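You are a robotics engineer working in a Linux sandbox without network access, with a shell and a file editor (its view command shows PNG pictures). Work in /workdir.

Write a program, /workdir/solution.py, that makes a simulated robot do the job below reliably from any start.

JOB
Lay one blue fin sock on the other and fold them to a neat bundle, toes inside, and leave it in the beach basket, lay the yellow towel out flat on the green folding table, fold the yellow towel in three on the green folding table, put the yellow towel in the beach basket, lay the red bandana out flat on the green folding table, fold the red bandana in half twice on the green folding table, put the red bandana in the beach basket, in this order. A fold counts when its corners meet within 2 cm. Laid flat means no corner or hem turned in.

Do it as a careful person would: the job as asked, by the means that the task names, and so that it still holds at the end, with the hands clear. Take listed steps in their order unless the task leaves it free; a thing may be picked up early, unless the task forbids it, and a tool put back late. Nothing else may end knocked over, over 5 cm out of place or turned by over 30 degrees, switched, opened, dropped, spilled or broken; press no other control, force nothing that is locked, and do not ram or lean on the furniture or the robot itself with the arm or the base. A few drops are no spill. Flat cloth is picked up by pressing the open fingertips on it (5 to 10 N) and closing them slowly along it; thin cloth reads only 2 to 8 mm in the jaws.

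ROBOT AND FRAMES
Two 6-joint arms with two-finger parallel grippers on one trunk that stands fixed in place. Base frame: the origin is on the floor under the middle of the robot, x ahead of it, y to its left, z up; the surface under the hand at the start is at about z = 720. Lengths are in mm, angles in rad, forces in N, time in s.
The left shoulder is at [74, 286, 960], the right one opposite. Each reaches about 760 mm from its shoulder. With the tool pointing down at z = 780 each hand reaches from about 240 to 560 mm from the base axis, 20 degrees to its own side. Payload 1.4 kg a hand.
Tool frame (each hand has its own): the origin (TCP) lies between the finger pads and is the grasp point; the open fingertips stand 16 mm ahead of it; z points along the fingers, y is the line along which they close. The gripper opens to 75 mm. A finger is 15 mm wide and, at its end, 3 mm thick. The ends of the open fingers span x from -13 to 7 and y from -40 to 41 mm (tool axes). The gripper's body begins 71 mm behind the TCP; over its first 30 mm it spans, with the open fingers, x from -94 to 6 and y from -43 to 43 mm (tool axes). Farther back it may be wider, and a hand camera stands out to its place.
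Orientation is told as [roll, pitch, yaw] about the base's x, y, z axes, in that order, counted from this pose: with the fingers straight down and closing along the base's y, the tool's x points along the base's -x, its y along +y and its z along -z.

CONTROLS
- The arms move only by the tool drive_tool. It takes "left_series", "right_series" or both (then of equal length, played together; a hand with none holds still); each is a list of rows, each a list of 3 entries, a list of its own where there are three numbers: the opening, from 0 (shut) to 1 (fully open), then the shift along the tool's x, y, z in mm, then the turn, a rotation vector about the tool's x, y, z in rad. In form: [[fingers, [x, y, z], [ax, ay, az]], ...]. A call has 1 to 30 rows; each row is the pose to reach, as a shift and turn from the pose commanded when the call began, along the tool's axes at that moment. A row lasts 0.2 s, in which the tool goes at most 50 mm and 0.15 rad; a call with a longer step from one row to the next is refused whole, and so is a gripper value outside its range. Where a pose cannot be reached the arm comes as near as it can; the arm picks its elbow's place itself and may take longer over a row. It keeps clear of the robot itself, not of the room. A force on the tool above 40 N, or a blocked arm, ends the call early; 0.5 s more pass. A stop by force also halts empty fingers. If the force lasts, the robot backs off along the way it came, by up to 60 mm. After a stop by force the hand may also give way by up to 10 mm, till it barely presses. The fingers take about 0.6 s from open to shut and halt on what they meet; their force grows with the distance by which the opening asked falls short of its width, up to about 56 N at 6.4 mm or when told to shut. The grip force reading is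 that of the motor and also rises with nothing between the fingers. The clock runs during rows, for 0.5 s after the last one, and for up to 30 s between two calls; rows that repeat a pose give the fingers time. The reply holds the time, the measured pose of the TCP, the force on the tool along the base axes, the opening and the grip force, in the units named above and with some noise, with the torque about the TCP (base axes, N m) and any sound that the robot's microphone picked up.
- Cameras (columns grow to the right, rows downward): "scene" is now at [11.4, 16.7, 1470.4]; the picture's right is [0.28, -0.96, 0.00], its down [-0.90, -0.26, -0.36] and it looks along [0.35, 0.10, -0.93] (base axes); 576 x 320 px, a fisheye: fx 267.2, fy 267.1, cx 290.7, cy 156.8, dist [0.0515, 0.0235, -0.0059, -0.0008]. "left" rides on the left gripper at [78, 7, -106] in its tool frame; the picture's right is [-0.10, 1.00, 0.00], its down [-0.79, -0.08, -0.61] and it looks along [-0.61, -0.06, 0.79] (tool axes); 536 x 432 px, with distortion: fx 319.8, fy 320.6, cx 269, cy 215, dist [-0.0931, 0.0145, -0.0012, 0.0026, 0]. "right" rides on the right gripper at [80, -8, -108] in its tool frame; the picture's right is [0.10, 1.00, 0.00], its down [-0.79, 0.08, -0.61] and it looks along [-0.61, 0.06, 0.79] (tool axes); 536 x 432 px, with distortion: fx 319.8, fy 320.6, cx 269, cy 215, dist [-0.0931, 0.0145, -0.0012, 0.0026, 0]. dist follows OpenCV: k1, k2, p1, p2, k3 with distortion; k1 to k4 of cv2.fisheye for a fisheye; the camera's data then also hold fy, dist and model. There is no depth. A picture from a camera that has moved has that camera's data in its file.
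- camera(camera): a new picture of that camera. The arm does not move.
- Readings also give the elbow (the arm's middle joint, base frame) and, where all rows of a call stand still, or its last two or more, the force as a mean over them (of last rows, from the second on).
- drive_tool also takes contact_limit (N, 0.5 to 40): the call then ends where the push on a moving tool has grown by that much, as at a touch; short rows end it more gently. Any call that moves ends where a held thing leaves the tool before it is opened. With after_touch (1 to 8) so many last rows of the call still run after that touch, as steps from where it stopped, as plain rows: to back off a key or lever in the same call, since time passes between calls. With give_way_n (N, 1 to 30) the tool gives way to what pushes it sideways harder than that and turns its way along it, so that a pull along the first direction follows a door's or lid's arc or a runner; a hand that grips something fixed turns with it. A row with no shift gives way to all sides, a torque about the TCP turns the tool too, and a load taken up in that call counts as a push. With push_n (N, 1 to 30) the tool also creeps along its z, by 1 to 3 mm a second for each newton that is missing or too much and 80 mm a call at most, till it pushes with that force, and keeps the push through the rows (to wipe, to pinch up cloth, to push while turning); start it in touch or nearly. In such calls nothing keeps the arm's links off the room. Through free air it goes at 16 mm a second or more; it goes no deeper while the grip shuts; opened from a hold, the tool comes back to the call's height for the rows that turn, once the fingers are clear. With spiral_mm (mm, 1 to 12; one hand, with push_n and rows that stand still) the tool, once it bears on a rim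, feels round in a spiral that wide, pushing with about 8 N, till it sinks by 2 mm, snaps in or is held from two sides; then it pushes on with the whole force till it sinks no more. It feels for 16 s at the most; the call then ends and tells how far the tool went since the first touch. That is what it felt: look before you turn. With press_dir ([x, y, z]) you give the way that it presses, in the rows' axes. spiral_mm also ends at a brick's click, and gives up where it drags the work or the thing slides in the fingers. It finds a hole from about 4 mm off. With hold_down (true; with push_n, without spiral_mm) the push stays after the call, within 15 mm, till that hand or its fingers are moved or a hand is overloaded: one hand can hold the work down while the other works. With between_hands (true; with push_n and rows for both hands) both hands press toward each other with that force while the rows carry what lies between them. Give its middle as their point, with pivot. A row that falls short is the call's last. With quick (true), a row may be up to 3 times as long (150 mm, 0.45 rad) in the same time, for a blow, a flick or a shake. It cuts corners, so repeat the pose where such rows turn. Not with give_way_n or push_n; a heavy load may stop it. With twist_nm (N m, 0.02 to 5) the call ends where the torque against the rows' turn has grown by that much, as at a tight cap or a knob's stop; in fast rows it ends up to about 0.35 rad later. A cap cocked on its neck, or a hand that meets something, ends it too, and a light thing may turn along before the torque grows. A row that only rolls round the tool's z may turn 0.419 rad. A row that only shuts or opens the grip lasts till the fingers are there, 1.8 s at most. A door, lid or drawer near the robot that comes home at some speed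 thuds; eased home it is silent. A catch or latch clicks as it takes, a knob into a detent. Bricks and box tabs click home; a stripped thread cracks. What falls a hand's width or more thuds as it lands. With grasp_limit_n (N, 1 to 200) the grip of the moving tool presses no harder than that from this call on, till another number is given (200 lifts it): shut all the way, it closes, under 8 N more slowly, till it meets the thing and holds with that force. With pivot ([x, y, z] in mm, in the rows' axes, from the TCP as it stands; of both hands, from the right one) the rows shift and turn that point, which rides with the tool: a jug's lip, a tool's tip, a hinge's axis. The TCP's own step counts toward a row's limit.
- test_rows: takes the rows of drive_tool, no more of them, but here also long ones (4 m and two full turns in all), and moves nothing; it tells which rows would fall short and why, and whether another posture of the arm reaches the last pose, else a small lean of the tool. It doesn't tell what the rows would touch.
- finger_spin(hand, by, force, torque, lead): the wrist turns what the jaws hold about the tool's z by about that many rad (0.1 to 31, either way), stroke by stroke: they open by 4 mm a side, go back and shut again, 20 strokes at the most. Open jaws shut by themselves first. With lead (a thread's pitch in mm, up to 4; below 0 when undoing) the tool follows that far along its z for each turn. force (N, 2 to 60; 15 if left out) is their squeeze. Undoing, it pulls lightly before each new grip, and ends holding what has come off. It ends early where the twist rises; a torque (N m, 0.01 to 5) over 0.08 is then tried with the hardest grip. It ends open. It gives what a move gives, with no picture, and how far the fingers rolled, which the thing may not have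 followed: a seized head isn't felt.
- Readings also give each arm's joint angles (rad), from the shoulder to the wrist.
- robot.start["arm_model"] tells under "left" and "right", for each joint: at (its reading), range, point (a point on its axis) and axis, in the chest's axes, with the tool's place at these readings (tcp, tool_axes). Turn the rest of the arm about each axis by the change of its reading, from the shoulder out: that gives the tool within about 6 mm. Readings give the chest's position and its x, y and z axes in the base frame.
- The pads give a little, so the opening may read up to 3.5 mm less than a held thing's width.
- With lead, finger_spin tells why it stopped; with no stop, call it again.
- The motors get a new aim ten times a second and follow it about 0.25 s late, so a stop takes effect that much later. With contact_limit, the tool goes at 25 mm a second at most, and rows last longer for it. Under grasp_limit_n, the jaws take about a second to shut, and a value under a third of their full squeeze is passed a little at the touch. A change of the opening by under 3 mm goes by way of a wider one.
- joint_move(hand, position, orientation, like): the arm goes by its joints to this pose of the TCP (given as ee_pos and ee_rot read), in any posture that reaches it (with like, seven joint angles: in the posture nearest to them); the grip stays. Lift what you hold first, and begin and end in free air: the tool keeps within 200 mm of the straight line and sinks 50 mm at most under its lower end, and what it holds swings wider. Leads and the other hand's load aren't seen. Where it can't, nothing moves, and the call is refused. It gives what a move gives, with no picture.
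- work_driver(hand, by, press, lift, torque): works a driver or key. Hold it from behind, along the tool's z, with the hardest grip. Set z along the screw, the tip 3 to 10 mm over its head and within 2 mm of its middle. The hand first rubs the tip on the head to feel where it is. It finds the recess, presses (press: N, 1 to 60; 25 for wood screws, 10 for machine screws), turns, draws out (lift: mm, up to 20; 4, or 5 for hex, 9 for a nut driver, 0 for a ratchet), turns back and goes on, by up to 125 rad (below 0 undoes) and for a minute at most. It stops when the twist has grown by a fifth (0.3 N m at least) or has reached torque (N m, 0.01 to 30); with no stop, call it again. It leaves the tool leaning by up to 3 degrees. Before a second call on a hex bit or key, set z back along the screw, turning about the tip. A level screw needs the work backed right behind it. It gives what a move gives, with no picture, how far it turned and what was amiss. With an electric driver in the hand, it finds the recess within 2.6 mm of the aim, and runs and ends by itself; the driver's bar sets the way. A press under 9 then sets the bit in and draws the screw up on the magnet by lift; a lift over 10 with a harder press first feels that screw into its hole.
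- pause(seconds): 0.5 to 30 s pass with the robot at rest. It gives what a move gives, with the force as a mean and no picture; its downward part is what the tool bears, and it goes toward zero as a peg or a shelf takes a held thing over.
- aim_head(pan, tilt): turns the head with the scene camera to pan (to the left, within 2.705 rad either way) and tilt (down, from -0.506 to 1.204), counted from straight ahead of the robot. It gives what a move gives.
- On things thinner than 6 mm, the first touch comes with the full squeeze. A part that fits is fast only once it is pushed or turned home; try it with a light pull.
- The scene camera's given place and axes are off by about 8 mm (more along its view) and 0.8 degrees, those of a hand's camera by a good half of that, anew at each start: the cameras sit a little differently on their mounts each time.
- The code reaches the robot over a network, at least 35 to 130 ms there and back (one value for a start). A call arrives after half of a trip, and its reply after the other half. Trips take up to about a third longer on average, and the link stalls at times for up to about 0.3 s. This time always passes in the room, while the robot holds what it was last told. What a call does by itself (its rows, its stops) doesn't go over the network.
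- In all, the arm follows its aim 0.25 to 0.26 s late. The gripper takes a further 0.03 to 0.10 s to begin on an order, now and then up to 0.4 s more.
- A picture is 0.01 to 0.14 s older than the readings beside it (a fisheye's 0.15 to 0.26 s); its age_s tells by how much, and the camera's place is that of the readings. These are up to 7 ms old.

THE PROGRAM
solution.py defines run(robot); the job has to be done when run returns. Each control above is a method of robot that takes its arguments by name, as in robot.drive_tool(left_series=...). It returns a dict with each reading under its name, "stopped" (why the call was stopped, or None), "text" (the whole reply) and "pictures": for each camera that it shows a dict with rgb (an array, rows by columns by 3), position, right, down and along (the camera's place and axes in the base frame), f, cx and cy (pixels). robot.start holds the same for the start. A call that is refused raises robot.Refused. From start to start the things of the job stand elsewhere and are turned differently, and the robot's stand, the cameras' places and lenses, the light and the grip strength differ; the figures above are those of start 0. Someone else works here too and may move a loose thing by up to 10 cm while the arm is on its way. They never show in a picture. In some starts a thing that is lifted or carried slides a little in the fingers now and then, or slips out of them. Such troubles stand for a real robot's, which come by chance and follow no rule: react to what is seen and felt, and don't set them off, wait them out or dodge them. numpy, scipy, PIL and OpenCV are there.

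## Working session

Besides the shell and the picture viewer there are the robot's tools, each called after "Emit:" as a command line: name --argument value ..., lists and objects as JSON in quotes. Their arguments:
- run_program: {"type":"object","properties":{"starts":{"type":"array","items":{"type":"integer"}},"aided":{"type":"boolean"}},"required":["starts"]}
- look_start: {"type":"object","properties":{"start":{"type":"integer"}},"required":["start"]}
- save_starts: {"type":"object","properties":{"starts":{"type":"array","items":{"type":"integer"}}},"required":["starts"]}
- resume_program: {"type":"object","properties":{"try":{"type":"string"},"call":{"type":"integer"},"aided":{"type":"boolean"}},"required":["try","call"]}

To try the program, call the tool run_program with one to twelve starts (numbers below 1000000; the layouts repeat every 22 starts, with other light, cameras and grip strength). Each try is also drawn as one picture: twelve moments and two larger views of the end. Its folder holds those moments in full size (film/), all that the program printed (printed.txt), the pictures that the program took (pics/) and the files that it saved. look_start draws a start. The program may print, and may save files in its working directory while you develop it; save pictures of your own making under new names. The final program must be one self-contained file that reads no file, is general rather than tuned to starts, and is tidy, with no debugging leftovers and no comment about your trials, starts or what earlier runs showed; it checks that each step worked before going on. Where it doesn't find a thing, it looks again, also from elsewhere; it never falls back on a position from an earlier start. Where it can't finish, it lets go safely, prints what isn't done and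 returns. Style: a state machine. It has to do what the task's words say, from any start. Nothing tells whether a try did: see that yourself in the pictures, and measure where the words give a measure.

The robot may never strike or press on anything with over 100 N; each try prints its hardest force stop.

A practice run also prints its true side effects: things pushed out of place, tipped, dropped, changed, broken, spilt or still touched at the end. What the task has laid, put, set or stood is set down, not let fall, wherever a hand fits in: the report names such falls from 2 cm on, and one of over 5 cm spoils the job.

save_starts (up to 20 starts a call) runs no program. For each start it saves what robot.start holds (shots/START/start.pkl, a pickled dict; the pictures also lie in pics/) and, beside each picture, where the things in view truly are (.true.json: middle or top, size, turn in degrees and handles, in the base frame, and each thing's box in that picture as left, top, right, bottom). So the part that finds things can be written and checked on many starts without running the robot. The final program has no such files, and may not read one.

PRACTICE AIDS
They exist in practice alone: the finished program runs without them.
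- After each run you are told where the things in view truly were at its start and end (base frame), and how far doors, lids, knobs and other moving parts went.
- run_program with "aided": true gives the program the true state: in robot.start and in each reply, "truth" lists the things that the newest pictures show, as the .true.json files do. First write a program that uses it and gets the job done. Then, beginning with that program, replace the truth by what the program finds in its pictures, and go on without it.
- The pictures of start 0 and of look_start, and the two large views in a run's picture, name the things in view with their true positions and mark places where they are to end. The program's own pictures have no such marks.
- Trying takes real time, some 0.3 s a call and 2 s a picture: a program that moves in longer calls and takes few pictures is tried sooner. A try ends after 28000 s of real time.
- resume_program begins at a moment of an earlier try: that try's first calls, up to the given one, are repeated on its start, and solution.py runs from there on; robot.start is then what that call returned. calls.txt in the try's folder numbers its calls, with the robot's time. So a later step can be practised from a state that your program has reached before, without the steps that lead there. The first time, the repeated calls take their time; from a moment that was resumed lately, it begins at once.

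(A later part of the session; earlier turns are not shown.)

```bash
cd /workdir && cat src/i_spread.py
```

```text
# ---------------------------------------------------------------- handling cloth

HANG_HEIGHT = 620.0
FOLD_ARC = ((0.06, 0.07), (0.22, 0.21), (0.38, 0.35), (0.5, 0.39), (0.62, 0.35), (0.78, 0.2), (0.92, 0.07), (1.0, 0.0))
SLIDE_FORCE = 3.0


def trailing(length, run):
    """(way gone, height) of a hand that lays a hanging cloth so that its end trails behind and does not tuck under."""
    lead = min(150.0, 0.35 * run)
    return [(0.0, length + 20), (0.3 * lead, length - 15), (lead, length - 0.5 * lead),
            ((lead + run) / 2, 0.42 * (length - 0.5 * lead)), (run - 25, 22.0), (run, 6.0)]


class Handler:
    """Finds, takes and carries one kind of cloth."""

    def __init__(self, bench, fabric):
        self.bench, self.rig, self.fabric = bench, bench.rig, fabric

    def find(self):
        """The patches of this cloth on the table, largest first, from a view that shows them whole if any does."""
        bench, views = self.bench, []
        for wide, pan in ((False, 0.0), (True, 0.0), (True, 0.5), (True, -0.5)):
            bench.park(wide=wide)
            chart = bench.overview(pan)
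            patches = chart.patches(self.fabric.colour, 3000, bench.on_table(chart))
            views.append((min((patch.real.mean() for patch in patches), default=-1.0), patches))
            if views[-1][0] > 0.97:
                break
        patches = max(views, key=lambda view: view[0])[1]
        if not patches:
            raise Setback(f"the {self.fabric.name} is not in view")
        return patches

    def closer(self, hand, spot):
        """The spot as the hand's own camera sees it."""
        chart = self.bench.close_look(hand, spot.point)
        patches = chart.patches(self.fabric.colour, 600)
        seen = [corner.point for patch in patches for corner in patch.corners()
                if spot.pointed and corner.inward @ spot.inward > 0.7 and dist(corner.point, spot.point) < 30]
        seen = seen or [point for patch in patches for point in patch.outline[patch.real]]
        if not seen or dist(seen, spot.point).min() > 35:
            raise Setback(f"the {self.fabric.name} is not where it was seen")
        note("closer", hand, spot.point, seen[dist(seen, spot.point).argmin()] - spot.point, level=2)  # dbg
        spot = copy.copy(spot)
        spot.point = seen[dist(seen, spot.point).argmin()]
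        show("close", chart, [], [spot.point], self.fabric.colour)  # dbg
        return spot

    def take(self, grips):
        """Pinches the spots and lifts them a little."""
        bench, rig = self.bench, self.rig
        bench.travel({hand: altered(grip.pose, height=HOVER, gap=70) for hand, grip in grips.items()})
        spots = {hand: self.closer(hand, grip.spot) for hand, grip in grips.items()}
        empty, poses = list(grips), {}
        for deeper in (0.0, 8.0, 18.0):
            poses.update({hand: spots[hand].pose(grips[hand].pose, deeper) for hand in empty})
            bench.pinch({hand: poses[hand] for hand in empty}, self.fabric.thickness)
            w0 = {h: rig.arms[h].width for h in empty}  # dbg
            try:
                rig.move({hand: altered(poses[hand], height=12, gap=0) for hand in empty}, speed=110)
            except Setback:
                pass
            note("PINCH", self.fabric.name, deeper, [(grips[h].spot.pointed, round(wrap(heading(perp(grips[h].spot.inward)) - poses[h][YAW], math.pi), 2), round(poses[h][TILT], 2), w0[h], rig.arms[h].width, nearest(self.fabric.colour, rig.arms[h].tip())) for h in empty])  # dbg
            empty = [hand for hand in empty if rig.arms[hand].width < EMPTY]
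            if not empty:
                return
            rig.move({hand: altered(poses[hand], height=HOVER, gap=70) for hand in empty})
            spots.update({hand: self.closer(hand, spots[hand]) for hand in empty})
        raise Setback(f"the pinch missed the {self.fabric.name}")

    def check_held(self, hands):
        if min(self.rig.arms[hand].width for hand in hands) < EMPTY:
            raise Setback(f"the {self.fabric.name} slipped out of the fingers")

    def hanging_length(self, hands):
        """How far the cloth reaches down from the hands."""
        x, y, z = np.mean([self.rig.arms[hand].tip() for hand in hands], axis=0)
        view = self.rig.look_from_head()
        ys, zs = np.meshgrid(y + np.arange(-260, 260, 4.0), np.arange(z, TABLE_Z, -4.0))
        where = view.pixels(np.stack([np.full_like(ys, x), ys, zs], -1)).astype(np.float32)
        cloth = shrunk(coloured(cv2.remap(view.image, where, None, cv2.INTER_LINEAR), self.fabric.colour), 1)
        parts = pieces(grown(cloth, 4), 300)
        if not parts:
            raise Setback(f"the {self.fabric.name} does not hang from the hands")
        return z - zs[parts[0] & cloth].min() + 4

    def stow(self, grip, centre, way, length):
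        """Carries a folded thing by one edge and lays it on the basket's floor, that edge pointing this way."""
        rig, hand = self.rig, grip.hand
        self.take({hand: grip})
        held, height = grip.pose, length + Bench.RIM_HEIGHT
        end = centre + (length / 2 - 15) * way
        yaw = outward(hand, end) + wrap(held[YAW] + heading(-way) - heading(grip.spot.inward) - outward(hand, end))
        run = length + 10
        path = [poise(hand, end - (run - along) * way, level + 6, yaw) for along, level in trailing(length - 20, run)]
        rig.move({hand: [poise(hand, held[:2] + share * length / 3 * grip.spot.inward, share * height, held[YAW])
                         for share in (0.3, 1.0)]}, speed=120)
        self.check_held([hand])
        rig.snapshot(hand); rig.snapshot(OTHER[hand])  # dbg
        rig.move({hand: poise(hand, path[0][:2], height, yaw)})
        self.check_held([hand])
        rig.move({hand: path}, speed=110)
        self.bench.release([hand])


class SheetHandler(Handler):
    """Lays out and folds the towel or the bandana."""

    def __init__(self, bench, fabric):
        super().__init__(bench, fabric)
        self.released, self.known, self.shunned, self.slides = [], [], [], 0
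        self.variant = dict(splay=0.0, low=8.0, brush=0.0)  # dbg
        self.chance = np.random.default_rng(0)

    def look(self):
        sheet = Sheet(self.find()[0], self.fabric)
        show(self.fabric.name, sheet.patch.chart, [], [sheet.patch.outline[sheet.hems > 0.5][::4] + 8 * sheet.patch.normals[sheet.hems > 0.5][::4], [c.point for c, f in sheet.corners if f > 0.5]], self.fabric.colour)  # dbg
        return sheet

    def both(self, steps, **pace):
        """Takes both hands through a list of wishes."""
        self.rig.move(clear_path(steps, {hand: self.rig.pose(hand) for hand in HANDS}), **pace)

    def trail(self, grip, worth):
        """Hangs the cloth from one hand and draws it out across the table, so that a corner comes last."""
        rig, hand, middle = self.rig, grip.hand, self.bench.middle
        self.take({hand: grip})
        held = rig.pose(hand)
        rig.move({hand: [altered(held, height=HOVER), poise(hand, [max(held[X], 300), held[Y]], 260, held[YAW]),
                         poise(hand, (480, middle), HANG_HEIGHT)]})
        length = min(self.hanging_length([hand]), math.hypot(*self.fabric.sides) - 15)
        start, end = np.array([500, middle - 210 * SIDE[hand]]), np.array([330, middle + 250 * SIDE[hand]])
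        note("length", length, lowest(self.fabric.colour, rig), level=2)  # dbg
        path = [poise(hand, start + along * unit(end - start), height)
                for along, height in trailing(length, dist(start, end))]
        rig.move({hand: path[:4]}, speed=380, turn_rate=1.6, quick=True)
        rig.move({hand: path[4:]}, speed=170)
        self.bench.release([hand])
        self.released, self.known = [end], [(end, worth), (end + length * unit(start - end), 0.7)]

    def laying_finish(self, left, right):
        """Where two hands hold the cloth up abreast, and by how much they turn for that."""
        swing = wrap(math.pi / 2 - heading(left.point - right.point))
        if abs(swing) > 1.2:
            return []
        return [(self.aloft() + [0, SIDE[hand] * dist(left.point, right.point) / 2],
                 swing + wrap(-heading(spot.inward) - swing, math.pi)) for hand, spot in zip(HANDS, (left, right))]

    def aloft(self):
        return np.array([450.0, self.bench.middle])

    def abreast(self, grips, x, height, span):
        """The wishes of two hands that hold the cloth up square to the robot."""
        return {hand: (np.array([x, self.bench.middle + SIDE[hand] * span / 2]), height,
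                       grip.pose[YAW] + grip.turn
                       - SIDE[hand] * self.variant["splay"] * (height < 40)  # dbg
                       , np.array([max(0.0, height - 40) / 430, -SIDE[hand] * np.clip((340 - span) / 300, 0, 0.5)]))
                for hand, grip in grips.items()}

    def plan_hoist(self, grips):
        left, right = (grips[hand].pose[:2] for hand in HANDS)
        centre, span, swing = (left + right) / 2, dist(left, right), wrap(math.pi / 2 - heading(left - right))
        steps = [{hand: (centre + share * (self.aloft() - centre) + turned(grip.pose[:2] - centre, share * swing) * (1 - 20 / span),
                         height, grip.pose[YAW] + share * grip.turn, (1 - share) * lean_of(grip.pose))
                  for hand, grip in grips.items()}
                 for share, height in ((0.0, HOVER), (0.12, 150), (0.3, 270), (0.55, 370), (0.8, 460), (1.0, 530))]
        steps[-1] = self.abreast(grips, self.aloft()[0], 530, span - 20)
        hoist = clear_path(steps, {hand: grip.pose for hand, grip in grips.items()})
        clear_path([self.abreast(grips, x, height, span - 20) for x, height in ((670, 450), (460, 220), (self.bench.near + 40, 8))],
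                   {hand: hoist[hand][-1] for hand in HANDS})
        return hoist

    def tauten(self, grips):
        """Draws the hands apart till the cloth holds them back, and tells how far apart they then are."""
        rig = self.rig
        span = dist(*(rig.pose(hand)[:2] for hand in HANDS))
        for asked in np.arange(span + 20, 1.15 * math.hypot(*self.fabric.sides), 18):
            self.both([self.abreast(grips, self.aloft()[0], 530, asked)])
            self.check_held(HANDS)
            span = dist(*(arm.tip() for arm in rig.arms.values()))
            if asked - span > 13:
                break
        return span

    def swing_out(self, grips, span, length):
        """Swings the hanging cloth away from the robot and draws it back, so that its hem lands trailing."""
        V = self.variant  # dbg
        end, high = np.clip(625 - length, self.bench.near + 40, 310), min(length + 40, 540)
        self.both([self.abreast(grips, 440, max(0.75 * high, self.rig.pose("left")[Z] - TABLE_Z - 20), span - 12),
                   self.abreast(grips, 360, high, span - 12)], speed=330, turn_rate=1.0, quick=True)
        marks = [(440, high), (570, high), (670, high), (620, high - 25)]
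        marks += list(zip((535, 460, 390), np.linspace(high - 25, max(0.2 * length, length - 270), 4)[1:]))
        self.rig.sweep(clear_path([self.abreast(grips, *mark, span - 12) for mark in marks],
                                  {hand: self.rig.pose(hand) for hand in HANDS}))
        self.both([self.abreast(grips, end + 45, 25, span - 3), self.abreast(grips, end, V["low"], span - 3)], speed=160)
        self.check_held(HANDS)

    def spread(self, grips, hoist):
        """Hangs the cloth taut between both hands and lays it out, again if its far corners do not land free."""
        rig, bench = self.rig, self.bench
        self.take(grips)
        rig.move(hoist, turn_rate=0.7)
        span = self.tauten(grips)
        length, tries = self.hanging_length(HANDS), 1
        note("taut", span, [(rig.arms[h].width, nearest(self.fabric.colour, rig.arms[h].tip())) for h in HANDS], "length", length, lowest(self.fabric.colour, rig), "flip", [int(turned(g.spot.inward, g.turn)[0] < 0) for g in grips.values()], list(self.variant.values()))  # dbg
        for held, hanging in (self.fabric.sides, self.fabric.sides[::-1]):
            if 0.8 * held < span < 1.04 * held and length > 0.8 * hanging:
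                length, tries = min(length, hanging - 10), 3
        for attempt in range(tries):
            self.swing_out(grips, span, length)
            if attempt + 1 < tries:
                chart = bench.overview()
                sheets = [Sheet(patch, self.fabric) for patch in chart.patches(self.fabric.colour, 3000, bench.on_table(chart))]
                note("  lay", [round(f, 2) for c, f in sheets[0].corners]); show("held", chart, [], [], self.fabric.colour)  # dbg
                if sum(freedom > 0.5 for sheet in sheets for _, freedom in sheet.corners) >= 2:
                    break
        self.released = [rig.pose(hand)[:2] for hand in HANDS]
        rig.snapshot("left")  # dbg
        bench.release(HANDS, away={hand: self.variant["brush"] * unit([-1, SIDE[hand]]) for hand in HANDS})

    def rated_holds(self, sheet):
        """The sheet's holds, their worth amended by what the last handling showed."""
        holds = sheet.holds()
        points = [hold for hold in holds if hold.spot.pointed]
        for place, worth in self.known:
            hold = min(points, key=lambda hold: dist(hold.point, place), default=None)
            if hold and dist(hold.point, place) < 90:
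                hold.worth = max(hold.worth, 0.6 * worth)
        for hold in holds:
            hold.worth *= 0.4**sum(dist(hold.point, place) < 45 for place in self.shunned)
        return holds

    def ranked_pairs(self, sheet, holds):
        pairs = []
        for pair in itertools.combinations(holds, 2):
            again = all(any(dist(hold.point, place) < 55 for place in self.released) for hold in pair)
            pairs.append((sheet.promise(*pair) * self.chance.uniform(0.85, 1.15) * (0.4 if again else 1.0), pair))
        least = 0.04 if self.released else 0.5
        return sorted((pair for pair in pairs if pair[0] > least), key=lambda pair: -pair[0])[:40]

    def plan_spread(self, pair):
        for grips in itertools.islice(two_hand_grips(pair[0].spot, pair[1].spot, self.laying_finish), 3):
            try:
                return grips, self.plan_hoist(grips)
            except Setback:
                continue
        return None

    def improve(self, sheet):
        """Picks the cloth up by its most promising holds and lays it out anew, or first turns them to the hands."""
        holds = self.rated_holds(sheet)
        pairs = self.ranked_pairs(sheet, holds)
        for promise, pair in pairs + [(0.0, None)] * bool(pairs):
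            if promise < 0.6 * pairs[0][0] and self.slides < 2 and sheet.openness() > 0.42:
                self.slides += 1
                return self.present(sheet.patch, *(hold.point for hold in pairs[0][1]))
            plan = pair and self.plan_spread(pair)
            if plan:
                note("pair", promise, pairs[0][0], [round(h.worth, 2) for h in pair], [np.r_[g.pose[:2].round(), g.pose[3:5], g.turn] for g in plan[0].values()])  # dbg
                self.shunned += [hold.point for hold in pair]
                self.spread(*plan)
                worths = {hold.spot: hold.worth for hold in pair}
                self.known = [(place, worths[plan[0][hand].spot]) for hand, place in zip(HANDS, self.released)]
                self.shunned, self.slides = [], 0
                return None
        for hold in sorted(holds, key=lambda hold: -hold.worth):
            grip = one_hand_grip(hold.spot)
            if grip:
                note("single", hold.worth, grip.hand, grip.pose[[0, 1, 3, 4]])  # dbg
                self.shunned.append(hold.point)
                self.trail(grip, hold.worth)
                self.shunned, self.slides = [], 0
                return None
        raise Setback(f"the {self.fabric.name} lies out of reach")

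    # -- sliding

    def present(self, patch, first, second):
        """Slides the cloth to the middle of the table, turned so that these two points lie abreast."""
        turn = wrap(math.pi / 2 - heading(first - second), math.pi)
        ring, between = (turned(points - patch.centre, turn) for points in (patch.outline, (first + second) / 2))
        nearest_x = np.clip(600 - np.ptp(ring[:, 0]), self.bench.near + 42, 290)
        self.slide(patch, np.array([nearest_x - ring[:, 0].min(), self.bench.middle - between[1]]), turn)

    def plan_slide(self, patch, goal, turn):
        """Paths for two hands that press on the cloth far apart and take it along; None if there are none."""
        cells = patch.chart.grid[patch.chart.depth(patch.mask) > 42] - patch.centre
        for slant, share in itertools.product((0.0, 0.3, -0.3, 0.6, -0.6), (0.85, 1.0, 0.7)) if len(cells) else ():
            line = direction(math.pi / 2 - turn / 2 + slant)
            arms = {hand: share * cells[np.argmax(SIDE[hand] * cells @ line - 0.3 * abs(cells @ perp(line)))] for hand in HANDS}
            steps = [{hand: (patch.centre + done * (goal - patch.centre) + turned(arm, done * turn), self.fabric.thickness / 2,
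                             (done - 0.5) * turn, np.zeros(2)) for hand, arm in arms.items()} for done in np.linspace(0, 1, 9)]
            pairs = [{hand: poise(hand, *wishes[hand]) for hand in HANDS} for wishes in steps]
            if all(pose is not None and dist(lean_of(pose), 0) < 0.7 for pair in pairs for pose in pair.values()) and all(
                    arms_gap(pair) > ARMS_APART for pair in pairs):
                return {hand: [altered(pair[hand], gap=55) for pair in pairs] for hand in HANDS}
        return None

    def slide(self, patch, goal, turn):
        """Slides the lying cloth under the fingertips so that its centre comes to the goal, or as near as they get it."""
        for shift, twist in ((1.0, 1.0), (1.0, 0.6), (1.0, 0.3), (0.5, 0.3), (1.0, 0.0)):
            aim = patch.centre + shift * (goal - patch.centre)
            paths = self.plan_slide(patch, aim, twist * turn)
            if paths:
                break
        else:
            raise Setback(f"the {self.fabric.name} cannot be slid from where it lies")
        note("slide", patch.centre, goal, turn, shift, twist, [np.r_[p[0][:2], p[-1][:2]].round() for p in paths.values()])  # dbg
        self.bench.travel({hand: altered(path[0], height=HOVER) for hand, path in paths.items()})
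        self.bench.press({hand: path[0] for hand, path in paths.items()}, self.fabric.thickness, SLIDE_FORCE)
        self.rig.move({hand: [pressing(hand, pose, SLIDE_FORCE) for pose in path] for hand, path in paths.items()}, speed=80)
        self.rig.move({hand: [path[-1], altered(path[-1], height=HOVER)] for hand, path in paths.items()}, speed=130)

        def moved(place):
            return aim + turned(place - patch.centre, twist * turn)

        self.released, self.shunned = list(map(moved, self.released)), list(map(moved, self.shunned))
        self.known = [(moved(place), worth) for place, worth in self.known]

    # -- folding

    def plan_fold(self, spots, targets, twist=-1):
        """Grips and a path that turn two corners over onto their targets."""
        across = unit(spots[1].point - spots[0].point)
        ends = {}
        for spot, target, toward in zip(spots, targets, (across, -across)):
            turn = 2 * wrap(heading(toward) - heading(spot.inward))
            ends[spot] = target + 2.0 * turned(spot.inward, turn), twist * turn
            spot.outward = -turned(spot.inward, turn)
        for grips in itertools.islice(two_hand_grips(*spots, lambda *pair: [ends[spot] for spot in pair]), 12):
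            steps = []
            for share, rise in FOLD_ARC:
                wishes = {}
                for hand, grip in grips.items():
                    stroke = ends[grip.spot][0] - grip.pose[:2]
                    wishes[hand] = (grip.pose[:2] + share * stroke, 6 + 2 * self.fabric.thickness + rise * dist(stroke, 0),
                                    grip.pose[YAW] + share * grip.turn, (1 - share) * lean_of(grip.pose))
                steps.append(wishes)
            try:
                return grips, clear_path(steps, {hand: grip.pose for hand, grip in grips.items()})
            except Setback:
                continue
        return None

    def fold(self, choices, brush=35.0):
        """Makes the handiest of these folds, each given as (two spots, their two targets)."""
        plans = [plan for plan in (self.plan_fold(*choice) for choice in choices) if plan]
        if not plans:
            raise Setback(f"the {self.fabric.name} lies awkwardly for folding")
        grips, path = min(plans, key=lambda plan: sum(grip.cost for grip in plan[0].values()))
        note("fold", [np.r_[g.pose[:2].round(), g.pose[3:5], g.turn] for g in grips.values()], [path[h][-1][[0, 1, 3, 4, 5]] for h in HANDS])  # dbg
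        self.take(grips)
        self.rig.move(path, speed=130)
        note("arrived", [(self.rig.arms[h].tip() - path[h][-1][:3]).round() for h in HANDS], [self.rig.arms[h].width for h in HANDS])  # dbg
        self.check_held(HANDS)
        self.rig.snapshot("left")  # dbg
        self.bench.release(HANDS, away={hand: brush * grip.spot.outward for hand, grip in grips.items()})
        self.rig.snapshot("left")  # dbg
```

```bash
cd /workdir && cat src/d_calib.py src/h_socks.py src/j_socks.py; cat dev/common.py dev/debug.py dev/exp3.py dev/build.py dev/ed.py
```

```text
# ---------------------------------------------------------------- calibration

class Calibration:
    """Finds the joint offsets and camera mounts that make all pictures and touches agree."""

    ARM_SPREAD = np.array([12.0, 20.0, 30.0, 60.0, 30.0, 45.0, 12.0, 6.0, 8.0])
    HAND_SPREAD = np.array([3.5, 3.5, 6.0, 7.0, 7.0, 7.0])
    SCENE_SPREAD = np.array([7.0, 7.0, 12.0, 11.0, 11.0, 11.0])
    LEVEL = TABLE_Z + 4.0

    def __init__(self, scene, patches):
        self.scene = scene
        points = np.vstack([patch.outline[patch.real] for patch in patches])
        self.normals = np.vstack([patch.normals[patch.real] for patch in patches])
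        self.marks = scene.pixels(self.lifted(points))
        self.low, self.high = points.min(0) - 70, points.max(0) + 70
        self.sightings, self.fingertips, self.touches = [], [], []
        self.spread = np.r_[self.SCENE_SPREAD, np.tile(np.r_[self.ARM_SPREAD, self.HAND_SPREAD], 2), 2.0]
        self.values = np.zeros(len(self.spread))

    def lifted(self, points):
        return np.column_stack([points, np.full(len(points), self.LEVEL)])

    @staticmethod
    def share(values, hand):
        """One arm's errors and its camera's mount."""
        part = values[6 + 15 * HANDS.index(hand):][:15]
        return part[:9], part[9:]

    def add_picture(self, arm, view, colour):
        chain, axes = arm_frames(arm.hand, arm.joints)
        view.hidden = gripper_mask(view, chain[4], axes, arm.width)
        patches = Chart(view, self.low, self.high, 1.0, self.LEVEL - TABLE_Z).patches(colour, 1500)
        if sum(patch.real.sum() for patch in patches) > 80:
            points = np.vstack([patch.outline[patch.real] for patch in patches])[::3]
            normals = np.vstack([patch.normals[patch.real] for patch in patches])[::3]
            self.sightings.append((arm.hand, arm.joints, view, view.pixels(self.lifted(points)), normals))
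        dark = grown(shrunk(coloured(cv2.blur(view.image, (3, 3)), "dark"), 1), 2)
        for side in (-1, 1):
            tip = chain[4] + axes @ [6.5, side * (arm.width / 2 + 1.8), 16.0]
            u, v = np.round(view.pixels(tip)).astype(int)
            parts = [part for part in pieces(dark[v - 32:v + 48, u - 32:u + 32], 120) if part[-1].any()]
            if parts:
                rows, cols = np.nonzero(parts[0])
                pixel = np.array([cols[rows <= rows.min() + 3].mean() + u - 32, rows.min() + v - 32])
                self.fingertips.append((arm.hand, view, tip, pixel))

    def add_touch(self, arm):
        self.touches.append((arm.hand, arm.joints))

    def seen_by_hands(self, values):
        return [hand_view(view, hand, joints, *self.share(values, hand)).on_plane(pixels, self.LEVEL)
                for hand, joints, view, pixels, _ in self.sightings]

    def misfits(self, values, pairs):
        """Outline, fingertip, touch and prior misfits, each in units of its spread."""
        marks = self.scene.remounted(values[:6]).on_plane(self.marks, self.LEVEL)
        marks = marks + values[-1] * self.normals
        outline = [((points - marks[index]) * self.normals[index]).sum(1) * weight
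                   for points, (index, weight) in zip(self.seen_by_hands(values), pairs)]
        tips = np.ravel([view.remounted(self.share(values, hand)[1]).pixels(tip) - pixel
                         for hand, view, tip, pixel in self.fingertips]) / 2.5
        heights, drifts = [], []
        for hand, joints in self.touches:
            tcp, axes = true_frame(hand, joints, self.share(values, hand)[0])
            heights.append(((tcp + axes @ [7.0, 0, 16.0])[2] - TABLE_Z) / 0.8)
        for hand in HANDS:
            joints = np.array([0.0, 0.7, 1.6, 0.84, 0.0, 0.0])
            errors = self.share(values, hand)[0]
            drifts.append((true_frame(hand, joints, errors)[0] - arm_frames(hand, joints)[0][4]) / 3.5)
        return np.concatenate([*outline, tips / (1 + tips**2 / 4)**0.25, heights, *drifts, values / self.spread])

    def solve(self):
        """Fits the values and returns how far the outlines typically still lie apart, in mm."""
        apart = []
        for tolerance in (40, 40, 30, 20, 12, 8, 5, 4, 3, 3):
            marks = self.scene.remounted(self.values[:6]).on_plane(self.marks, self.LEVEL)
            marks = marks + self.values[-1] * self.normals
            tree = cKDTree(np.hstack([marks, 1.5 * tolerance * self.normals]))
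            pairs, apart = [], []
            for points, sighting in zip(self.seen_by_hands(self.values), self.sightings):
                gaps, index = tree.query(np.hstack([points, 1.5 * tolerance * sighting[4]]))
                pairs.append((index, 2.0 / math.sqrt(len(points)) / (1 + (gaps / (1.5 * tolerance))**2)))
                apart.append(np.median(abs(((points - marks[index]) * self.normals[index]).sum(1))))
            misfit = self.misfits(self.values, pairs)
            slopes = np.array([self.misfits(self.values + 0.05 * step, pairs) - misfit
                               for step in np.eye(len(self.values))]).T / 0.05
            self.values = self.values - np.linalg.lstsq(slopes, misfit, rcond=None)[0]
        note("calib", np.round(apart, 1), len(self.fingertips), np.round(self.values))  # dbg
        return float(np.median(apart)) if apart else math.inf

    def apply(self, rig):
        rig.mounts["scene"] = self.values[:6]
        for hand, arm in rig.arms.items():
            arm.errors, rig.mounts[hand] = self.share(self.values, hand)
            sent = arm.sent
            arm.resync(arm.pose[GAP])
            arm.sent = sent
# ---------------------------------------------------------------- socks

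class Sock:
    """A flat sock, or a stacked pair: two straight limbs that meet at the heel."""

    def __init__(self, patch):
        self.patch = patch
        cells = patch.chart.grid[patch.mask]
        axis = np.linalg.eigh(np.cov(cells.T))[1][:, 1]
        run = (cells - patch.centre) @ axis
        limbs = []
        for share in (run / run.max(), run / run.min()):
            way = axis * np.sign(share @ run)
            limb = cells[share > 0.1]
            for _ in range(3):
                back = (limb @ way).max() - limb @ way
                inner, outer = limb[(back > 90) & (back < 135)].mean(0), limb[(back > 15) & (back < 60)].mean(0)
                way = unit(outer - inner)
            back = (limb @ way).max() - limb @ way
            limbs.append(((back < 22).sum(), outer + way * ((limb - outer) @ way).max(), way))
        (_, self.toe, self.foot), (_, self.cuff, self.leg) = sorted(limbs, key=lambda limb: limb[0])
        self.ankle = cells[abs(run) < 12].mean(0)
        self.length = dist(self.toe, self.ankle) + dist(self.cuff, self.ankle)
        self.heel_side = math.copysign(1.0, perp(self.leg) @ self.foot)

    def point(self, run):
        """The point of the middle line so far from the toe."""
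        marks = [0.0, dist(self.toe, self.ankle), self.length]
        return np.array([np.interp(run, marks, c) for c in np.transpose([self.toe, self.ankle, self.cuff])])

    def cuff_spot(self):
        return Spot(self.cuff, -self.leg, 40.0, slack=0.6)

    def toe_spot(self):
        return Spot(self.toe, -self.foot, 44.0, slack=0.6)
class SockHandler(Handler):
    """Pairs and folds the socks."""

    def __init__(self, bench):
        super().__init__(bench, SOCKS)

    def look(self):
        socks = [Sock(patch) for patch in self.find()]
        show("socks", socks[0].patch.chart, [], [[s.toe for s in socks], [p for s in socks for p in (s.cuff, s.ankle)]], "blue")  # dbg
        note("SOCKS", [(round(s.patch.area), round(s.length), s.heel_side) for s in socks])  # dbg
        return socks

    def plan_laying(self, sock, end, way, heel_side):
        """The handiest grip on the cuff, with a path that lays the sock toe first, going this way, the grip at end."""
        spot, plans = sock.cuff_spot(), []
        hang = unit(spot.point - sock.patch.centre)
        length = (spot.point - sock.patch.farthest(-hang)) @ hang
        turn = wrap(heading(way) - heading(hang) + math.pi * (heel_side != sock.heel_side))
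        for hand in HANDS:
            for cost, pose in spot.options(hand):
                path = [poise(hand, pose[:2] - back * length * hang, up * length, pose[YAW])
                        for back, up in ((0.03, 0.2), (0.35, 0.7), (0.6, 1.1))]
                path += [poise(hand, end - (length + 35 - along) * way, height + 5, pose[YAW] + turn)
                         for along, height in trailing(length, length + 35)]
                if all(step is not None for step in path):
                    strain = max(abs(step[YAW] - pose[YAW] - turn) + abs(step[TILT]) for step in path[3:])
                    plans.append((Grip(hand, spot, pose, cost + strain), path))
        return min(plans, key=lambda plan: plan[0].cost, default=None)

    def lay(self, plans):
        if not any(plans):
            raise Setback("the socks lie out of reach")
        grip, path = min(filter(None, plans), key=lambda plan: plan[0].cost)
        note("lay", grip.hand, grip.cost, grip.pose[[0, 1, 3, 4]], path[3][:6], path[-1][:6])  # dbg
        self.take({grip.hand: grip})
        self.rig.move({grip.hand: path[:4]}, speed=170)
        self.rig.wait(1.0)
        self.check_held([grip.hand])
        self.rig.snapshot("scene")  # dbg
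        self.rig.move({grip.hand: path[4:]}, speed=130)
        self.bench.release([grip.hand], gap=40)

    def stack(self, socks):
        """Lays one sock on the other, cuff on cuff."""
        plans = []
        for upper, lower in itertools.permutations(socks, 2):
            end = lower.cuff_spot().point
            plans.append(self.plan_laying(upper, end, unit(end - lower.patch.centre), lower.heel_side))
        self.lay(plans)

    def turn_over(self, spot, target, level):
        """Folds the end at this spot over, so that its tip comes to lie at the target, on cloth this high."""
        way = unit(target - spot.point)
        turn = 2 * wrap(heading(way) - heading(spot.inward))
        onward = turned(spot.inward, turn)
        grip = one_hand_grip(spot)
        if grip is None:
            raise Setback("the socks lie out of reach")
        hand, pose = grip.hand, grip.pose
        stroke = target - spot.depth * onward - pose[:2]
        self.take({hand: grip})
        self.rig.move({hand: [poise(hand, pose[:2] + share * stroke, 8 + share * level + rise * dist(stroke, 0),
                                    pose[YAW] + share * turn, (1 - share) * lean_of(pose))
                              for share, rise in FOLD_ARC]}, speed=110)
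        self.check_held([hand])
        self.rig.snapshot(hand)  # dbg
        self.bench.release([hand], away={hand: 35 * onward})
        self.rig.snapshot(hand)  # dbg
import debug, traceback, pickle
START=int(os.getcwd().split('start')[-1].split('_')[0]) if 'start' in os.getcwd() else -1
def corners(name): return np.array(debug.truth(name)[0]['own_corners'])
def snap(b,name,pan=0.0):
    c=b.overview(pan); show(name,c,[],[np.array(t['own_corners']) for k in('yellow','red','blue') for t in debug.truth(k) or []]); return c
def setup(robot):
    b=Bench(Rig(robot)); f=f'/workdir/dev/cache/{START}.pkl'
    if os.path.exists(f):
        b.rig.mounts,E,b.table,b.basket=pickle.load(open(f,'rb')); b.table=Rect(*b.table); b.basket=Rect(*b.basket)
        for h,a in b.rig.arms.items(): a.errors=E[h]; a.resync()
        b.park()
    else:
        b.survey(); b.calibrate(); b.survey()
        pickle.dump((b.rig.mounts,{h:a.errors for h,a in b.rig.arms.items()},*[(r.centre,r.angle,r.size) for r in (b.table,b.basket)]),open(f,'wb'))
    return b
def toss(b,xy,to=None,h=None,z=0):
    to=b.basket.centre-[70,0] if to is None else to
    h=h or ('right' if b.basket.centre[1]<0 else 'left'); p=stance(h,xy,z,gap=60); b.travel({h:altered(p,height=60)}); b.rig.move({h:altered(p,height=z-6)},speed=120); b.rig.play({h:[altered(p,height=z-6,gap=0)]})
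    q=stance(h,to,250); b.rig.move({h:[altered(p,height=250,gap=0),q,stance(h,to,60)]},speed=240); b.rig.move({h:altered(b.rig.pose(h),gap=60)})
def run(robot):
    robot=debug.Proxy(robot)
    try: experiment(robot)
    except Exception: note(traceback.format_exc()[-600:].replace('\n',' | ').replace('  ','').replace('^','').replace('~',''))
    note('real',debug.time.time()-debug.S['t0'])
def letgo(b):
    rig=b.rig
    hs=[h for h in HANDS if rig.pose(h)[GAP]<1]
    if hs:
        if max(rig.pose(h)[2] for h in hs)>760: rig.move({h:poise(h,[np.clip(rig.pose(h)[0]-0.4*(rig.pose(h)[2]-720),260,520),rig.pose(h)[1]],25,rig.pose(h)[3]) for h in hs})
        b.release(hs)
def quad(s):
    return np.array([min((c.point for c,f in s.corners),key=lambda c:dist(c,p)) for p in Rect.around(s.patch.outline).corners()])
def choice(P,i,j,share,twist=-0.5,bite=33.):
    o={0:1,1:0,2:3,3:2} if {i,j} in({0,3},{1,2}) else {0:3,3:0,1:2,2:1}
    return [Spot(P[k],unit(P[k-1]-P[k])+unit(P[(k+1)%4]-P[k]),bite,0.55,True) for k in(i,j)],[P[k]+share*(P[o[k]]-P[k]) for k in (i,j)],twist
def report(sp,tag):
    fab=sp.fabric; s=sp.look(); C=corners(fab.colour); R=Rect.around(s.patch.outline)
    note(tag,'open',debug.truth(fab.colour)[0]['lies_open'],'flat',s.flat(),[round(f,2) for c,f in s.corners],dist(C,np.roll(C,1,0)).round(),R.size.round(),s.patch.area/R.size.prod(),*([C] if s.flat() or 'FOLD' in tag else []))
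    return s
def photo(b,xy):
    h='left' if xy[1]>0 else 'right'; b.park([OTHER[h]]); b.travel({h:b.viewpoint(h,np.array(xy[:2]),150)}); b.rig.snapshot(h)
"""development aids: log file, annotated pictures, robot proxy"""
import os, time, pickle, numpy as np, cv2
np.set_printoptions(suppress=True, precision=2, linewidth=220)
S = dict(n=0, t=0.0, truth={}, k=0, live=False, t0=time.time(), log=[], quiet=False)
def note(*a, level=1):
    line = '[%d %.0fs] ' % (S['n'], S['t']) + ' '.join(('%.2f' % x) if isinstance(x, (float, np.floating)) else str(x).replace('\n', '') for x in a)
    if not S['live']:
        if level < 2 and not S['quiet']: print(line)
        return
    open('full.txt', 'a').write(line + '\n')
    if level < 2: open('log.txt', 'a').write(line + '\n')
COL = [(255, 0, 255), (255, 255, 0), (0, 140, 255), (255, 255, 255), (0, 0, 0), (0, 255, 0)]
def draw(chart, lines=(), points=(), size=None, text=''):
    im = (chart.image * 130).clip(0, 255).astype('u1')[..., ::-1].copy()
    im[~chart.seen] = im[~chart.seen] // 2 + np.array([50, 0, 50], 'u1')
    k = chart.step if size is None else size / max(im.shape[:2])
    im = cv2.resize(im, None, fx=k, fy=k, interpolation=cv2.INTER_LINEAR)
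    P = lambda p: np.round((chart.cells(np.asarray(p, float)[..., :2]) + 0.5) * k - 0.5).astype(np.int32)
    for i, l in enumerate(lines):
        if l is not None and len(l): cv2.polylines(im, [P(l)], True, COL[i % 6], 1)
    for i, p in enumerate(points):
        if p is not None and len(p):
            for q in np.atleast_2d(p): cv2.circle(im, tuple(int(v) for v in P(q)), 3, COL[i % 6], -1)
    im = np.ascontiguousarray(im.transpose(1, 0, 2)[::-1, ::-1])
    cv2.putText(im, text, (3, 16), 0, 0.55, (255, 255, 255), 1, cv2.LINE_AA)
    return im
def own(name):
    t = truth(name)
    return np.array(t[0]['own_corners']) if t else np.zeros((0, 3))
def nearest(name, p):
    c = own(name)
    if not len(c): return None
    d = np.linalg.norm(c - p, axis=1); return '#%d:%.0f' % (d.argmin(), d.min())
def lowest(name, rig):
    c = own(name)
    return round(max(a.tip()[2] for a in rig.arms.values()) - c[:, 2].min()) if len(c) else None
def show(name, chart, lines=(), points=(), colour=None):
    points = list(points) + [None] * (2 - len(points)) + [own(colour)]
    if not S['live']:
        S['last'] = draw(chart, lines, points, text=name); return
    os.makedirs('dbg', exist_ok=True); S['k'] += 1
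    cv2.imwrite('dbg/%03d_%04d_%s.jpg' % (S['k'], S['n'], name.replace(' ', '_')), draw(chart, lines, points, text='%d %s' % (S['n'], name)))
def truth(name):
    return S['truth'].get(name)
class Proxy:
    def __init__(self, robot, n=0):
        self.r = robot; self.start = robot.start; self.Refused = robot.Refused; S['live'] = True; S['n'] = n; self.last = robot.start
        self.eat(robot.start)
    def eat(self, r):
        if 'time' in r: S['t'] = r['time']; self.last = r
        T = {}
        for t in r.get('truth', []) or []:
            if 'own_corners' in t: T.setdefault(t['name'].split()[0], []).append(t)
        S['truth'].update(T)
    def __getattr__(self, name):
        def f(**kw):
            r = getattr(self.r, name)(**kw); S['n'] += 1; self.eat(r)
            if r.get('stopped'): note('STOPPED', r['stopped'])
            if name == 'camera':
                os.makedirs('meta', exist_ok=True)
                c = kw['camera']
                pickle.dump(dict(camera=c, picture=r['pictures'][c], truth=r.get('truth'),
                                 reply={k: v for k, v in self.last.items() if k not in ('pictures', 'text', 'truth')}), open('meta/%04d.pkl' % S['n'], 'wb'))
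            else:
                extra = [l for l in r['text'].split('\n') if not l.startswith(('left_', 'right_', 'chest', 'head', 'time', 'stop', 'left joints allow', 'right joints allow'))]
                if extra: note('TEXT', extra)
            return r
        return f
def do_fold(sp,tag,pick,share,rng):
    fab=sp.fabric
    for k in range(4):
        s=sp.look(); Q=quad(s); R=Rect.around(s.patch.outline)
        if R.size[1]>1.15*R.size[0]: sp.present(s.patch,Q[0],Q[1]); report(sp,'SLID'); continue
        tw,br=rng.choice([0,-0.5,-0.5,-0.9]),rng.choice([0,35])
        c=choice(Q,*pick,share,tw,fab.bite+4*(tag=='FOLD2' and fab is BANDANA))
        if abs(R.angle)>0.45 or not sp.plan_fold(*c): sp.present(s.patch,Q[0],Q[3]); report(sp,'SLID'); continue
        C=corners(fab.colour); ids=[dist(C[:,:2],Q[i]).argmin() for i in pick]
        sp.fold([c],br); s=report(sp,tag); C=corners(fab.colour)
        note('VARIANT',fab.name,tag,tw,br,[np.r_[(C[i,:2]-t)@p.outward,(C[i,:2]-t)@perp(p.outward),C[i,2]-720].round() for i,p,t in zip(ids,*c[:2])])
        photo(sp.bench,s.patch.centre); return
    raise Setback('no fold')
def experiment(robot):
    b=setup(robot); rig=b.rig; snap(b,'s'); rng=np.random.default_rng(START)
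    fab=TOWEL if START in(11,10,12,18,1,7) else BANDANA
    for t in debug.truth('blue'): toss(b,np.array(t['centre'][:2])-[0,15])
    if fab is BANDANA: toss(b,np.array(debug.truth('yellow')[0]['centre'][:2]),np.array([310,b.table.corners()[2][1]-110]),'left',10)
    else:
        try: toss(b,np.array(debug.truth('red')[0]['centre'][:2])-[30,20],np.array([620,b.table.corners()[2][1]-110]),'left',5)
        except Exception as e: note('toss',e)
    sp=SheetHandler(b,fab)
    for it in range(30):
        try:
            s=report(sp,'LOOK')
            if debug.S['t']>600: break
            C=corners(fab.colour); d=np.sort(dist(C,np.roll(C,1,0)))
            if not (debug.truth(fab.colour)[0]['lies_open']>0.94 and (d>np.repeat(fab.sides,2)-25).all()):
                sp.variant=dict(splay=rng.choice([0,0.6]),low=rng.choice([6,16]),brush=rng.choice([0,35])); sp.improve(s); continue
            if fab is TOWEL: do_fold(sp,'FOLD1',(0,3),2/3-0.02,rng); do_fold(sp,'FOLD2',(1,2),0.99,rng)
            else: do_fold(sp,'FOLD1',(1,2),1,rng); do_fold(sp,'FOLD2',(1,2),1,rng)
            break
        except Setback as e:
            note('SETBACK',e); letgo(b)
"""build.py [exp file] -> solution.py with debugging (and dev/prog.py);  build.py final -> clean solution.py"""
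import sys, glob, re
src = '\n\n'.join(open(f).read().rstrip('\n') + '\n' for f in sorted(glob.glob('/workdir/src/*.py')))
open('/workdir/dev/prog.py', 'w').write(src)
if len(sys.argv) > 1:
    if sys.argv[1] == 'final':
        out = ''.join(l for l in src.splitlines(True) if not l.rstrip().endswith('# dbg'))
    else:
        out = "import os\nos.environ['OMP_NUM_THREADS']=os.environ['OPENBLAS_NUM_THREADS']='1'\nimport sys; sys.path.insert(0,'/workdir/dev')\n" + src + '\n\n' + open('/workdir/dev/common.py').read() + open(sys.argv[1]).read()
    compile(out, 'solution.py', 'exec'); open('/workdir/solution.py', 'w').write(out)
def sub(f,*pairs):
    s=open(f).read()
    for a,b in zip(pairs[::2],pairs[1::2]):
        assert s.count(a)>=1,(f,a); s=s.replace(a,b)
    open(f,'w').write(s)

def cut(f,a,b,new):
    s=open(f).read(); i=s.index(a); j=s.index(b,i) if b else len(s); open(f,'w').write(s[:i]+new+s[j:])
```

```bash
cd /workdir && cat dev/lg dev/seq.py dev/sheet.py dev/crop.py dev/tips.py dev/off.py dev/exp4.py; ls; ls tries 2>/dev/null | tail -30; df -h . | tail -1
```

```text
#!/bin/sh
sed -E 's/array\(//g; s/np\.float64\(//g; s/\.([], ])/\1/g; s/ +/ /g; s/\[ /[/g; s/[(),'"'"']//g' "$@" | cut -c1-${W:-260}
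"""seq.py width cols run starts... : the looks at the sheets, labelled with the action before"""
import sys,cv2,numpy as np,glob,re,os
w=int(sys.argv[1]); n=int(sys.argv[2]); out=[]
for s in sys.argv[4:]:
    s,_,rng=s.partition(':'); lo,hi=(map(int,rng.split('-')) if rng else (0,99999))
    R=f'/workdir/runs/{sys.argv[3]}_start{s}'; ev=[(int(m[1]),m[2]) for l in open(R+'/log.txt') if (m:=re.match(r'\[(\d+) \d+s\] (pair|single|slide|fold|SETBACK|brush|tug|smooth|shift|stow|lay )',l))]; last=0
    for f in sorted(glob.glob(R+'/dbg/*.jpg')):
        if not re.search('('+os.environ.get('K','towel|bandana')+')'+r'\w*\.jpg',f): continue
        k=int(f.split('/')[-1].split('_')[1]); a='+'.join(e[:4] for i,e in ev if last<=i<k); last=k
        if not lo<=k<=hi or (not a and out): continue
        im=cv2.imread(f); H,W=im.shape[:2]; im=im[max(0,H-660):H-30,max(0,W//2-440):W//2+340]
        im=cv2.resize(im,(w,int(w*0.8)),interpolation=cv2.INTER_AREA); cv2.putText(im,f'{s} {k} {a}',(3,12),0,0.42,(255,255,255),1,cv2.LINE_AA); out.append(im)
while len(out)%n: out.append(out[0]*0)
cv2.imwrite('/workdir/tmp/a.png',np.vstack([np.hstack(out[i:i+n]) for i in range(0,len(out),n)]))
"""sheet.py width cols files... -> tmp/a.png"""
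import sys,cv2,numpy as np,os
w=int(sys.argv[1]); n=int(sys.argv[2]); ims=[]
for f in sys.argv[3:]:
    im=cv2.imread(f); k=w/im.shape[1]; ims.append((cv2.resize(im,(w,int(im.shape[0]*k)),interpolation=cv2.INTER_AREA if k<1 else cv2.INTER_CUBIC),f))
H=int(np.median([i.shape[0] for i,f in ims])); out=[]
for im,f in ims:
    if im.shape[0]>H: im=cv2.resize(im,(int(w*H/im.shape[0]),H),interpolation=cv2.INTER_AREA)
    o=np.zeros((H,w,3),'u1'); o[:im.shape[0],:im.shape[1]]=im
    t=f.split('start')[-1].split('/')[0]+' '+os.path.basename(f)[:-4]
    cv2.putText(o,t,(3,H-5),0,0.42,(0,0,0),3,cv2.LINE_AA); cv2.putText(o,t,(3,H-5),0,0.42,(255,255,255),1,cv2.LINE_AA); out.append(o)
while len(out)%n: out.append(out[0]*0)
cv2.imwrite('/workdir/tmp/a.png',np.vstack([np.hstack(out[i:i+n]) for i in range(0,len(out),n)]))
"""crop.py width cols files: the middle of table charts"""
import sys,cv2,numpy as np,os
w=int(sys.argv[1]); n=int(sys.argv[2]); out=[]
for f in sys.argv[3:]:
    im=cv2.imread(f); H,W=im.shape[:2]
    if W>900: im=im[H-640:H-30,W//2-420:W//2+340]
    im=cv2.resize(im,(w,int(w*0.8)),interpolation=cv2.INTER_AREA); t=f.split('start')[-1].split('/')[0]+' '+os.path.basename(f)[4:-4]
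    cv2.putText(im,t,(3,14),0,0.42,(255,255,255),1,cv2.LINE_AA); out.append(im)
while len(out)%n: out.append(out[0]*0)
cv2.imwrite('/workdir/tmp/a.png',np.vstack([np.hstack(out[i:i+n]) for i in range(0,len(out),n)]))
import sys,cv2,numpy as np
n=int(sys.argv[1]); o=[cv2.resize(cv2.imread(f)[60:250,160:390],(300,248)) for f in sys.argv[2:]]
while len(o)%n: o.append(o[0]*0)
cv2.imwrite('/workdir/tmp/a.png',np.vstack([np.hstack(o[i:i+n]) for i in range(0,len(o),n)]))
"""offline access to the pictures of a run"""
import sys,glob,pickle,os,numpy as np,cv2
sys.path.insert(0,'/workdir/dev')
import debug
from prog import *
def load(run,cam='scene',lo=0,hi=10**9):
    st=int(run.rstrip('/').split('start')[-1].split('_')[0])
    f=run+'/calib.pkl' if os.path.exists(run+'/calib.pkl') else f'/workdir/dev/cache/{st}.pkl'
    mounts,E,table,basket=pickle.load(open(f,'rb'))
    b=Bench(None); b.table=Rect(*table); b.basket=Rect(*basket)
    for f in sorted(glob.glob(run+'/meta/*.pkl')):
        n=int(f[-8:-4])
        if not lo<=n<=hi: continue
        m=pickle.load(open(f,'rb'))
        if m['camera'] not in cam: continue
        if 'rgb' not in m['picture']:
            k=sorted(glob.glob(run+'/meta/*.pkl')).index(f)
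            pics=sorted([p for p in glob.glob(run+'/pics/*.png') if not os.path.basename(p).startswith('000')],key=lambda p:int(os.path.basename(p).split('_')[0]))
            pics=pics[len(pics)-len(glob.glob(run+'/meta/*.pkl')):]
            m['picture']['rgb']=cv2.imread(pics[k])[...,::-1]
        v=View(m['picture']); v.balance(np.array([90.,132,112])); c=m['camera']
        if c=='scene': v=v.remounted(mounts['scene'])
        else:
            a=Arm(c,m['reply']); a.errors=E[c]; v=hand_view(v,c,a.joints,a.errors,mounts[c]); v.hidden=gripper_mask(v,*a.frame(),a.width)
        T={}
        for t in m['truth'] or []:
            if 'own_corners' in t: T.setdefault(t['name'].split()[0],[]).append(t)
        yield n,v,b,T
def chart(v,b,step=2.0,height=3.0):
    low,_,high,_=b.table.corners(margin=30); return Chart(v,low,high,step,height)
def sheet(ims,cols,w=None):
    if w: ims=[cv2.resize(i,(w,int(i.shape[0]*w/i.shape[1])),interpolation=cv2.INTER_AREA) for i in ims]
    H=max(i.shape[0] for i in ims); W=max(i.shape[1] for i in ims)
    ims=[np.pad(i,((0,H-i.shape[0]),(0,W-i.shape[1]),(0,0))) for i in ims]
    while len(ims)%cols: ims.append(ims[0]*0)
    cv2.imwrite('/workdir/tmp/a.png',np.vstack([np.hstack(ims[i:i+cols]) for i in range(0,len(ims),cols)]))
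def experiment(robot):
    b=setup(robot); rig=b.rig; h='left'; arm=rig.arms[h]
    inward=unit([-1,-1]); c=np.array([658.,207])
    p=stance(h,c+130*inward,1,gap=70.); b.travel({h:altered(p,height=30)})
    rig.move({h:[pressing(h,p,5),pressing(h,altered(p,p[:2]+[-40,0]),5),altered(p,p[:2]+[-40,0],50)]},speed=80); rig.snapshot(h)
    for i,(din,mode) in enumerate(((32,'open'),(32,'press'),(28,'open'),(28,'press'),(32,'brush'),(32,'lean'),(28,'lean'),(32,'brush'))):
        c=corners('red')[0,:2]; dout=-10
        sp=Spot(c,inward,(din+dout)/2,din-dout,0.1); p=sp.options(h)[0][1]
        rig.move({h:altered(p,height=60,gap=70)})
        ch=b.close_look(h,c); k=min([k for P in ch.patches('red',600) for k in P.corners()],key=lambda k:dist(k.point,c),default=None)
        if k is not None and dist(k.point,c)<40:
            note('seen',k.point-c,k.inward,k.angle,k.blunt); inward=k.inward; c=k.point
            sp=Spot(c,inward,(din+dout)/2,din-dout,0.1); p=sp.options(h)[0][1]
        p=b.settle({h:altered(p,height=10)},tolerance=1.5)[h]; p=altered(p,height=1); q=pressing(h,p,6)
        rig.move({h:[p,q]},speed=50)
        try: rig.play({h:[altered(q,gap=s*sp.gap) for s in(0.7,0.4,0.15,0)]})
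        except Setback: rig.play({h:[altered(q,gap=0)]})
        w=arm.width
        tgt,new=(np.array([370.,270]),unit([1,-1])) if c[0]>500 else (np.array([615.,205]),unit([-1,-1]))
        if w<0.4: note('MISS',din); b.release([h]); rig.snapshot(h); rig.snapshot(h); continue
        turn=wrap(heading(-new)-heading(inward)); st=tgt+12*new-p[:2]; lean=0.6*(mode=='lean')*new
        rig.move({h:[poise(h,p[:2]+s*st,6+8*(mode=='lean')+r*dist(st,0),p[YAW]+s*turn,(1-s)*lean_of(p)+s*lean) for s,r in FOLD_ARC]},speed=130)
        rig.snapshot(h); k=corners('red')[0]-arm.tip(); note('TEST',din,mode,w,arm.width,'corner-tip',k[:2]@new,k[:2]@perp(new),k[2],arm.tip()[2]-720)
        p=rig.pose(h); t=arm.tip()
        if mode=='press':
            q=pressing(h,altered(p,height=1),3); rig.move({h:[q,altered(q,gap=50),altered(p,height=50,gap=50)]},speed=70)
        else: b.release([h],away={h:-35*new*(mode in('brush','lean'))})
        rig.snapshot(h); k=corners('red')[0]-t; note('   after',k[:2]@new,k[:2]@perp(new),corners('red')[0,2]-720); inward=new
dev
pics
runs
shots
solution.py
src
start0
tmp
/dev/vda        252G  3.4G   78G   5% /
```

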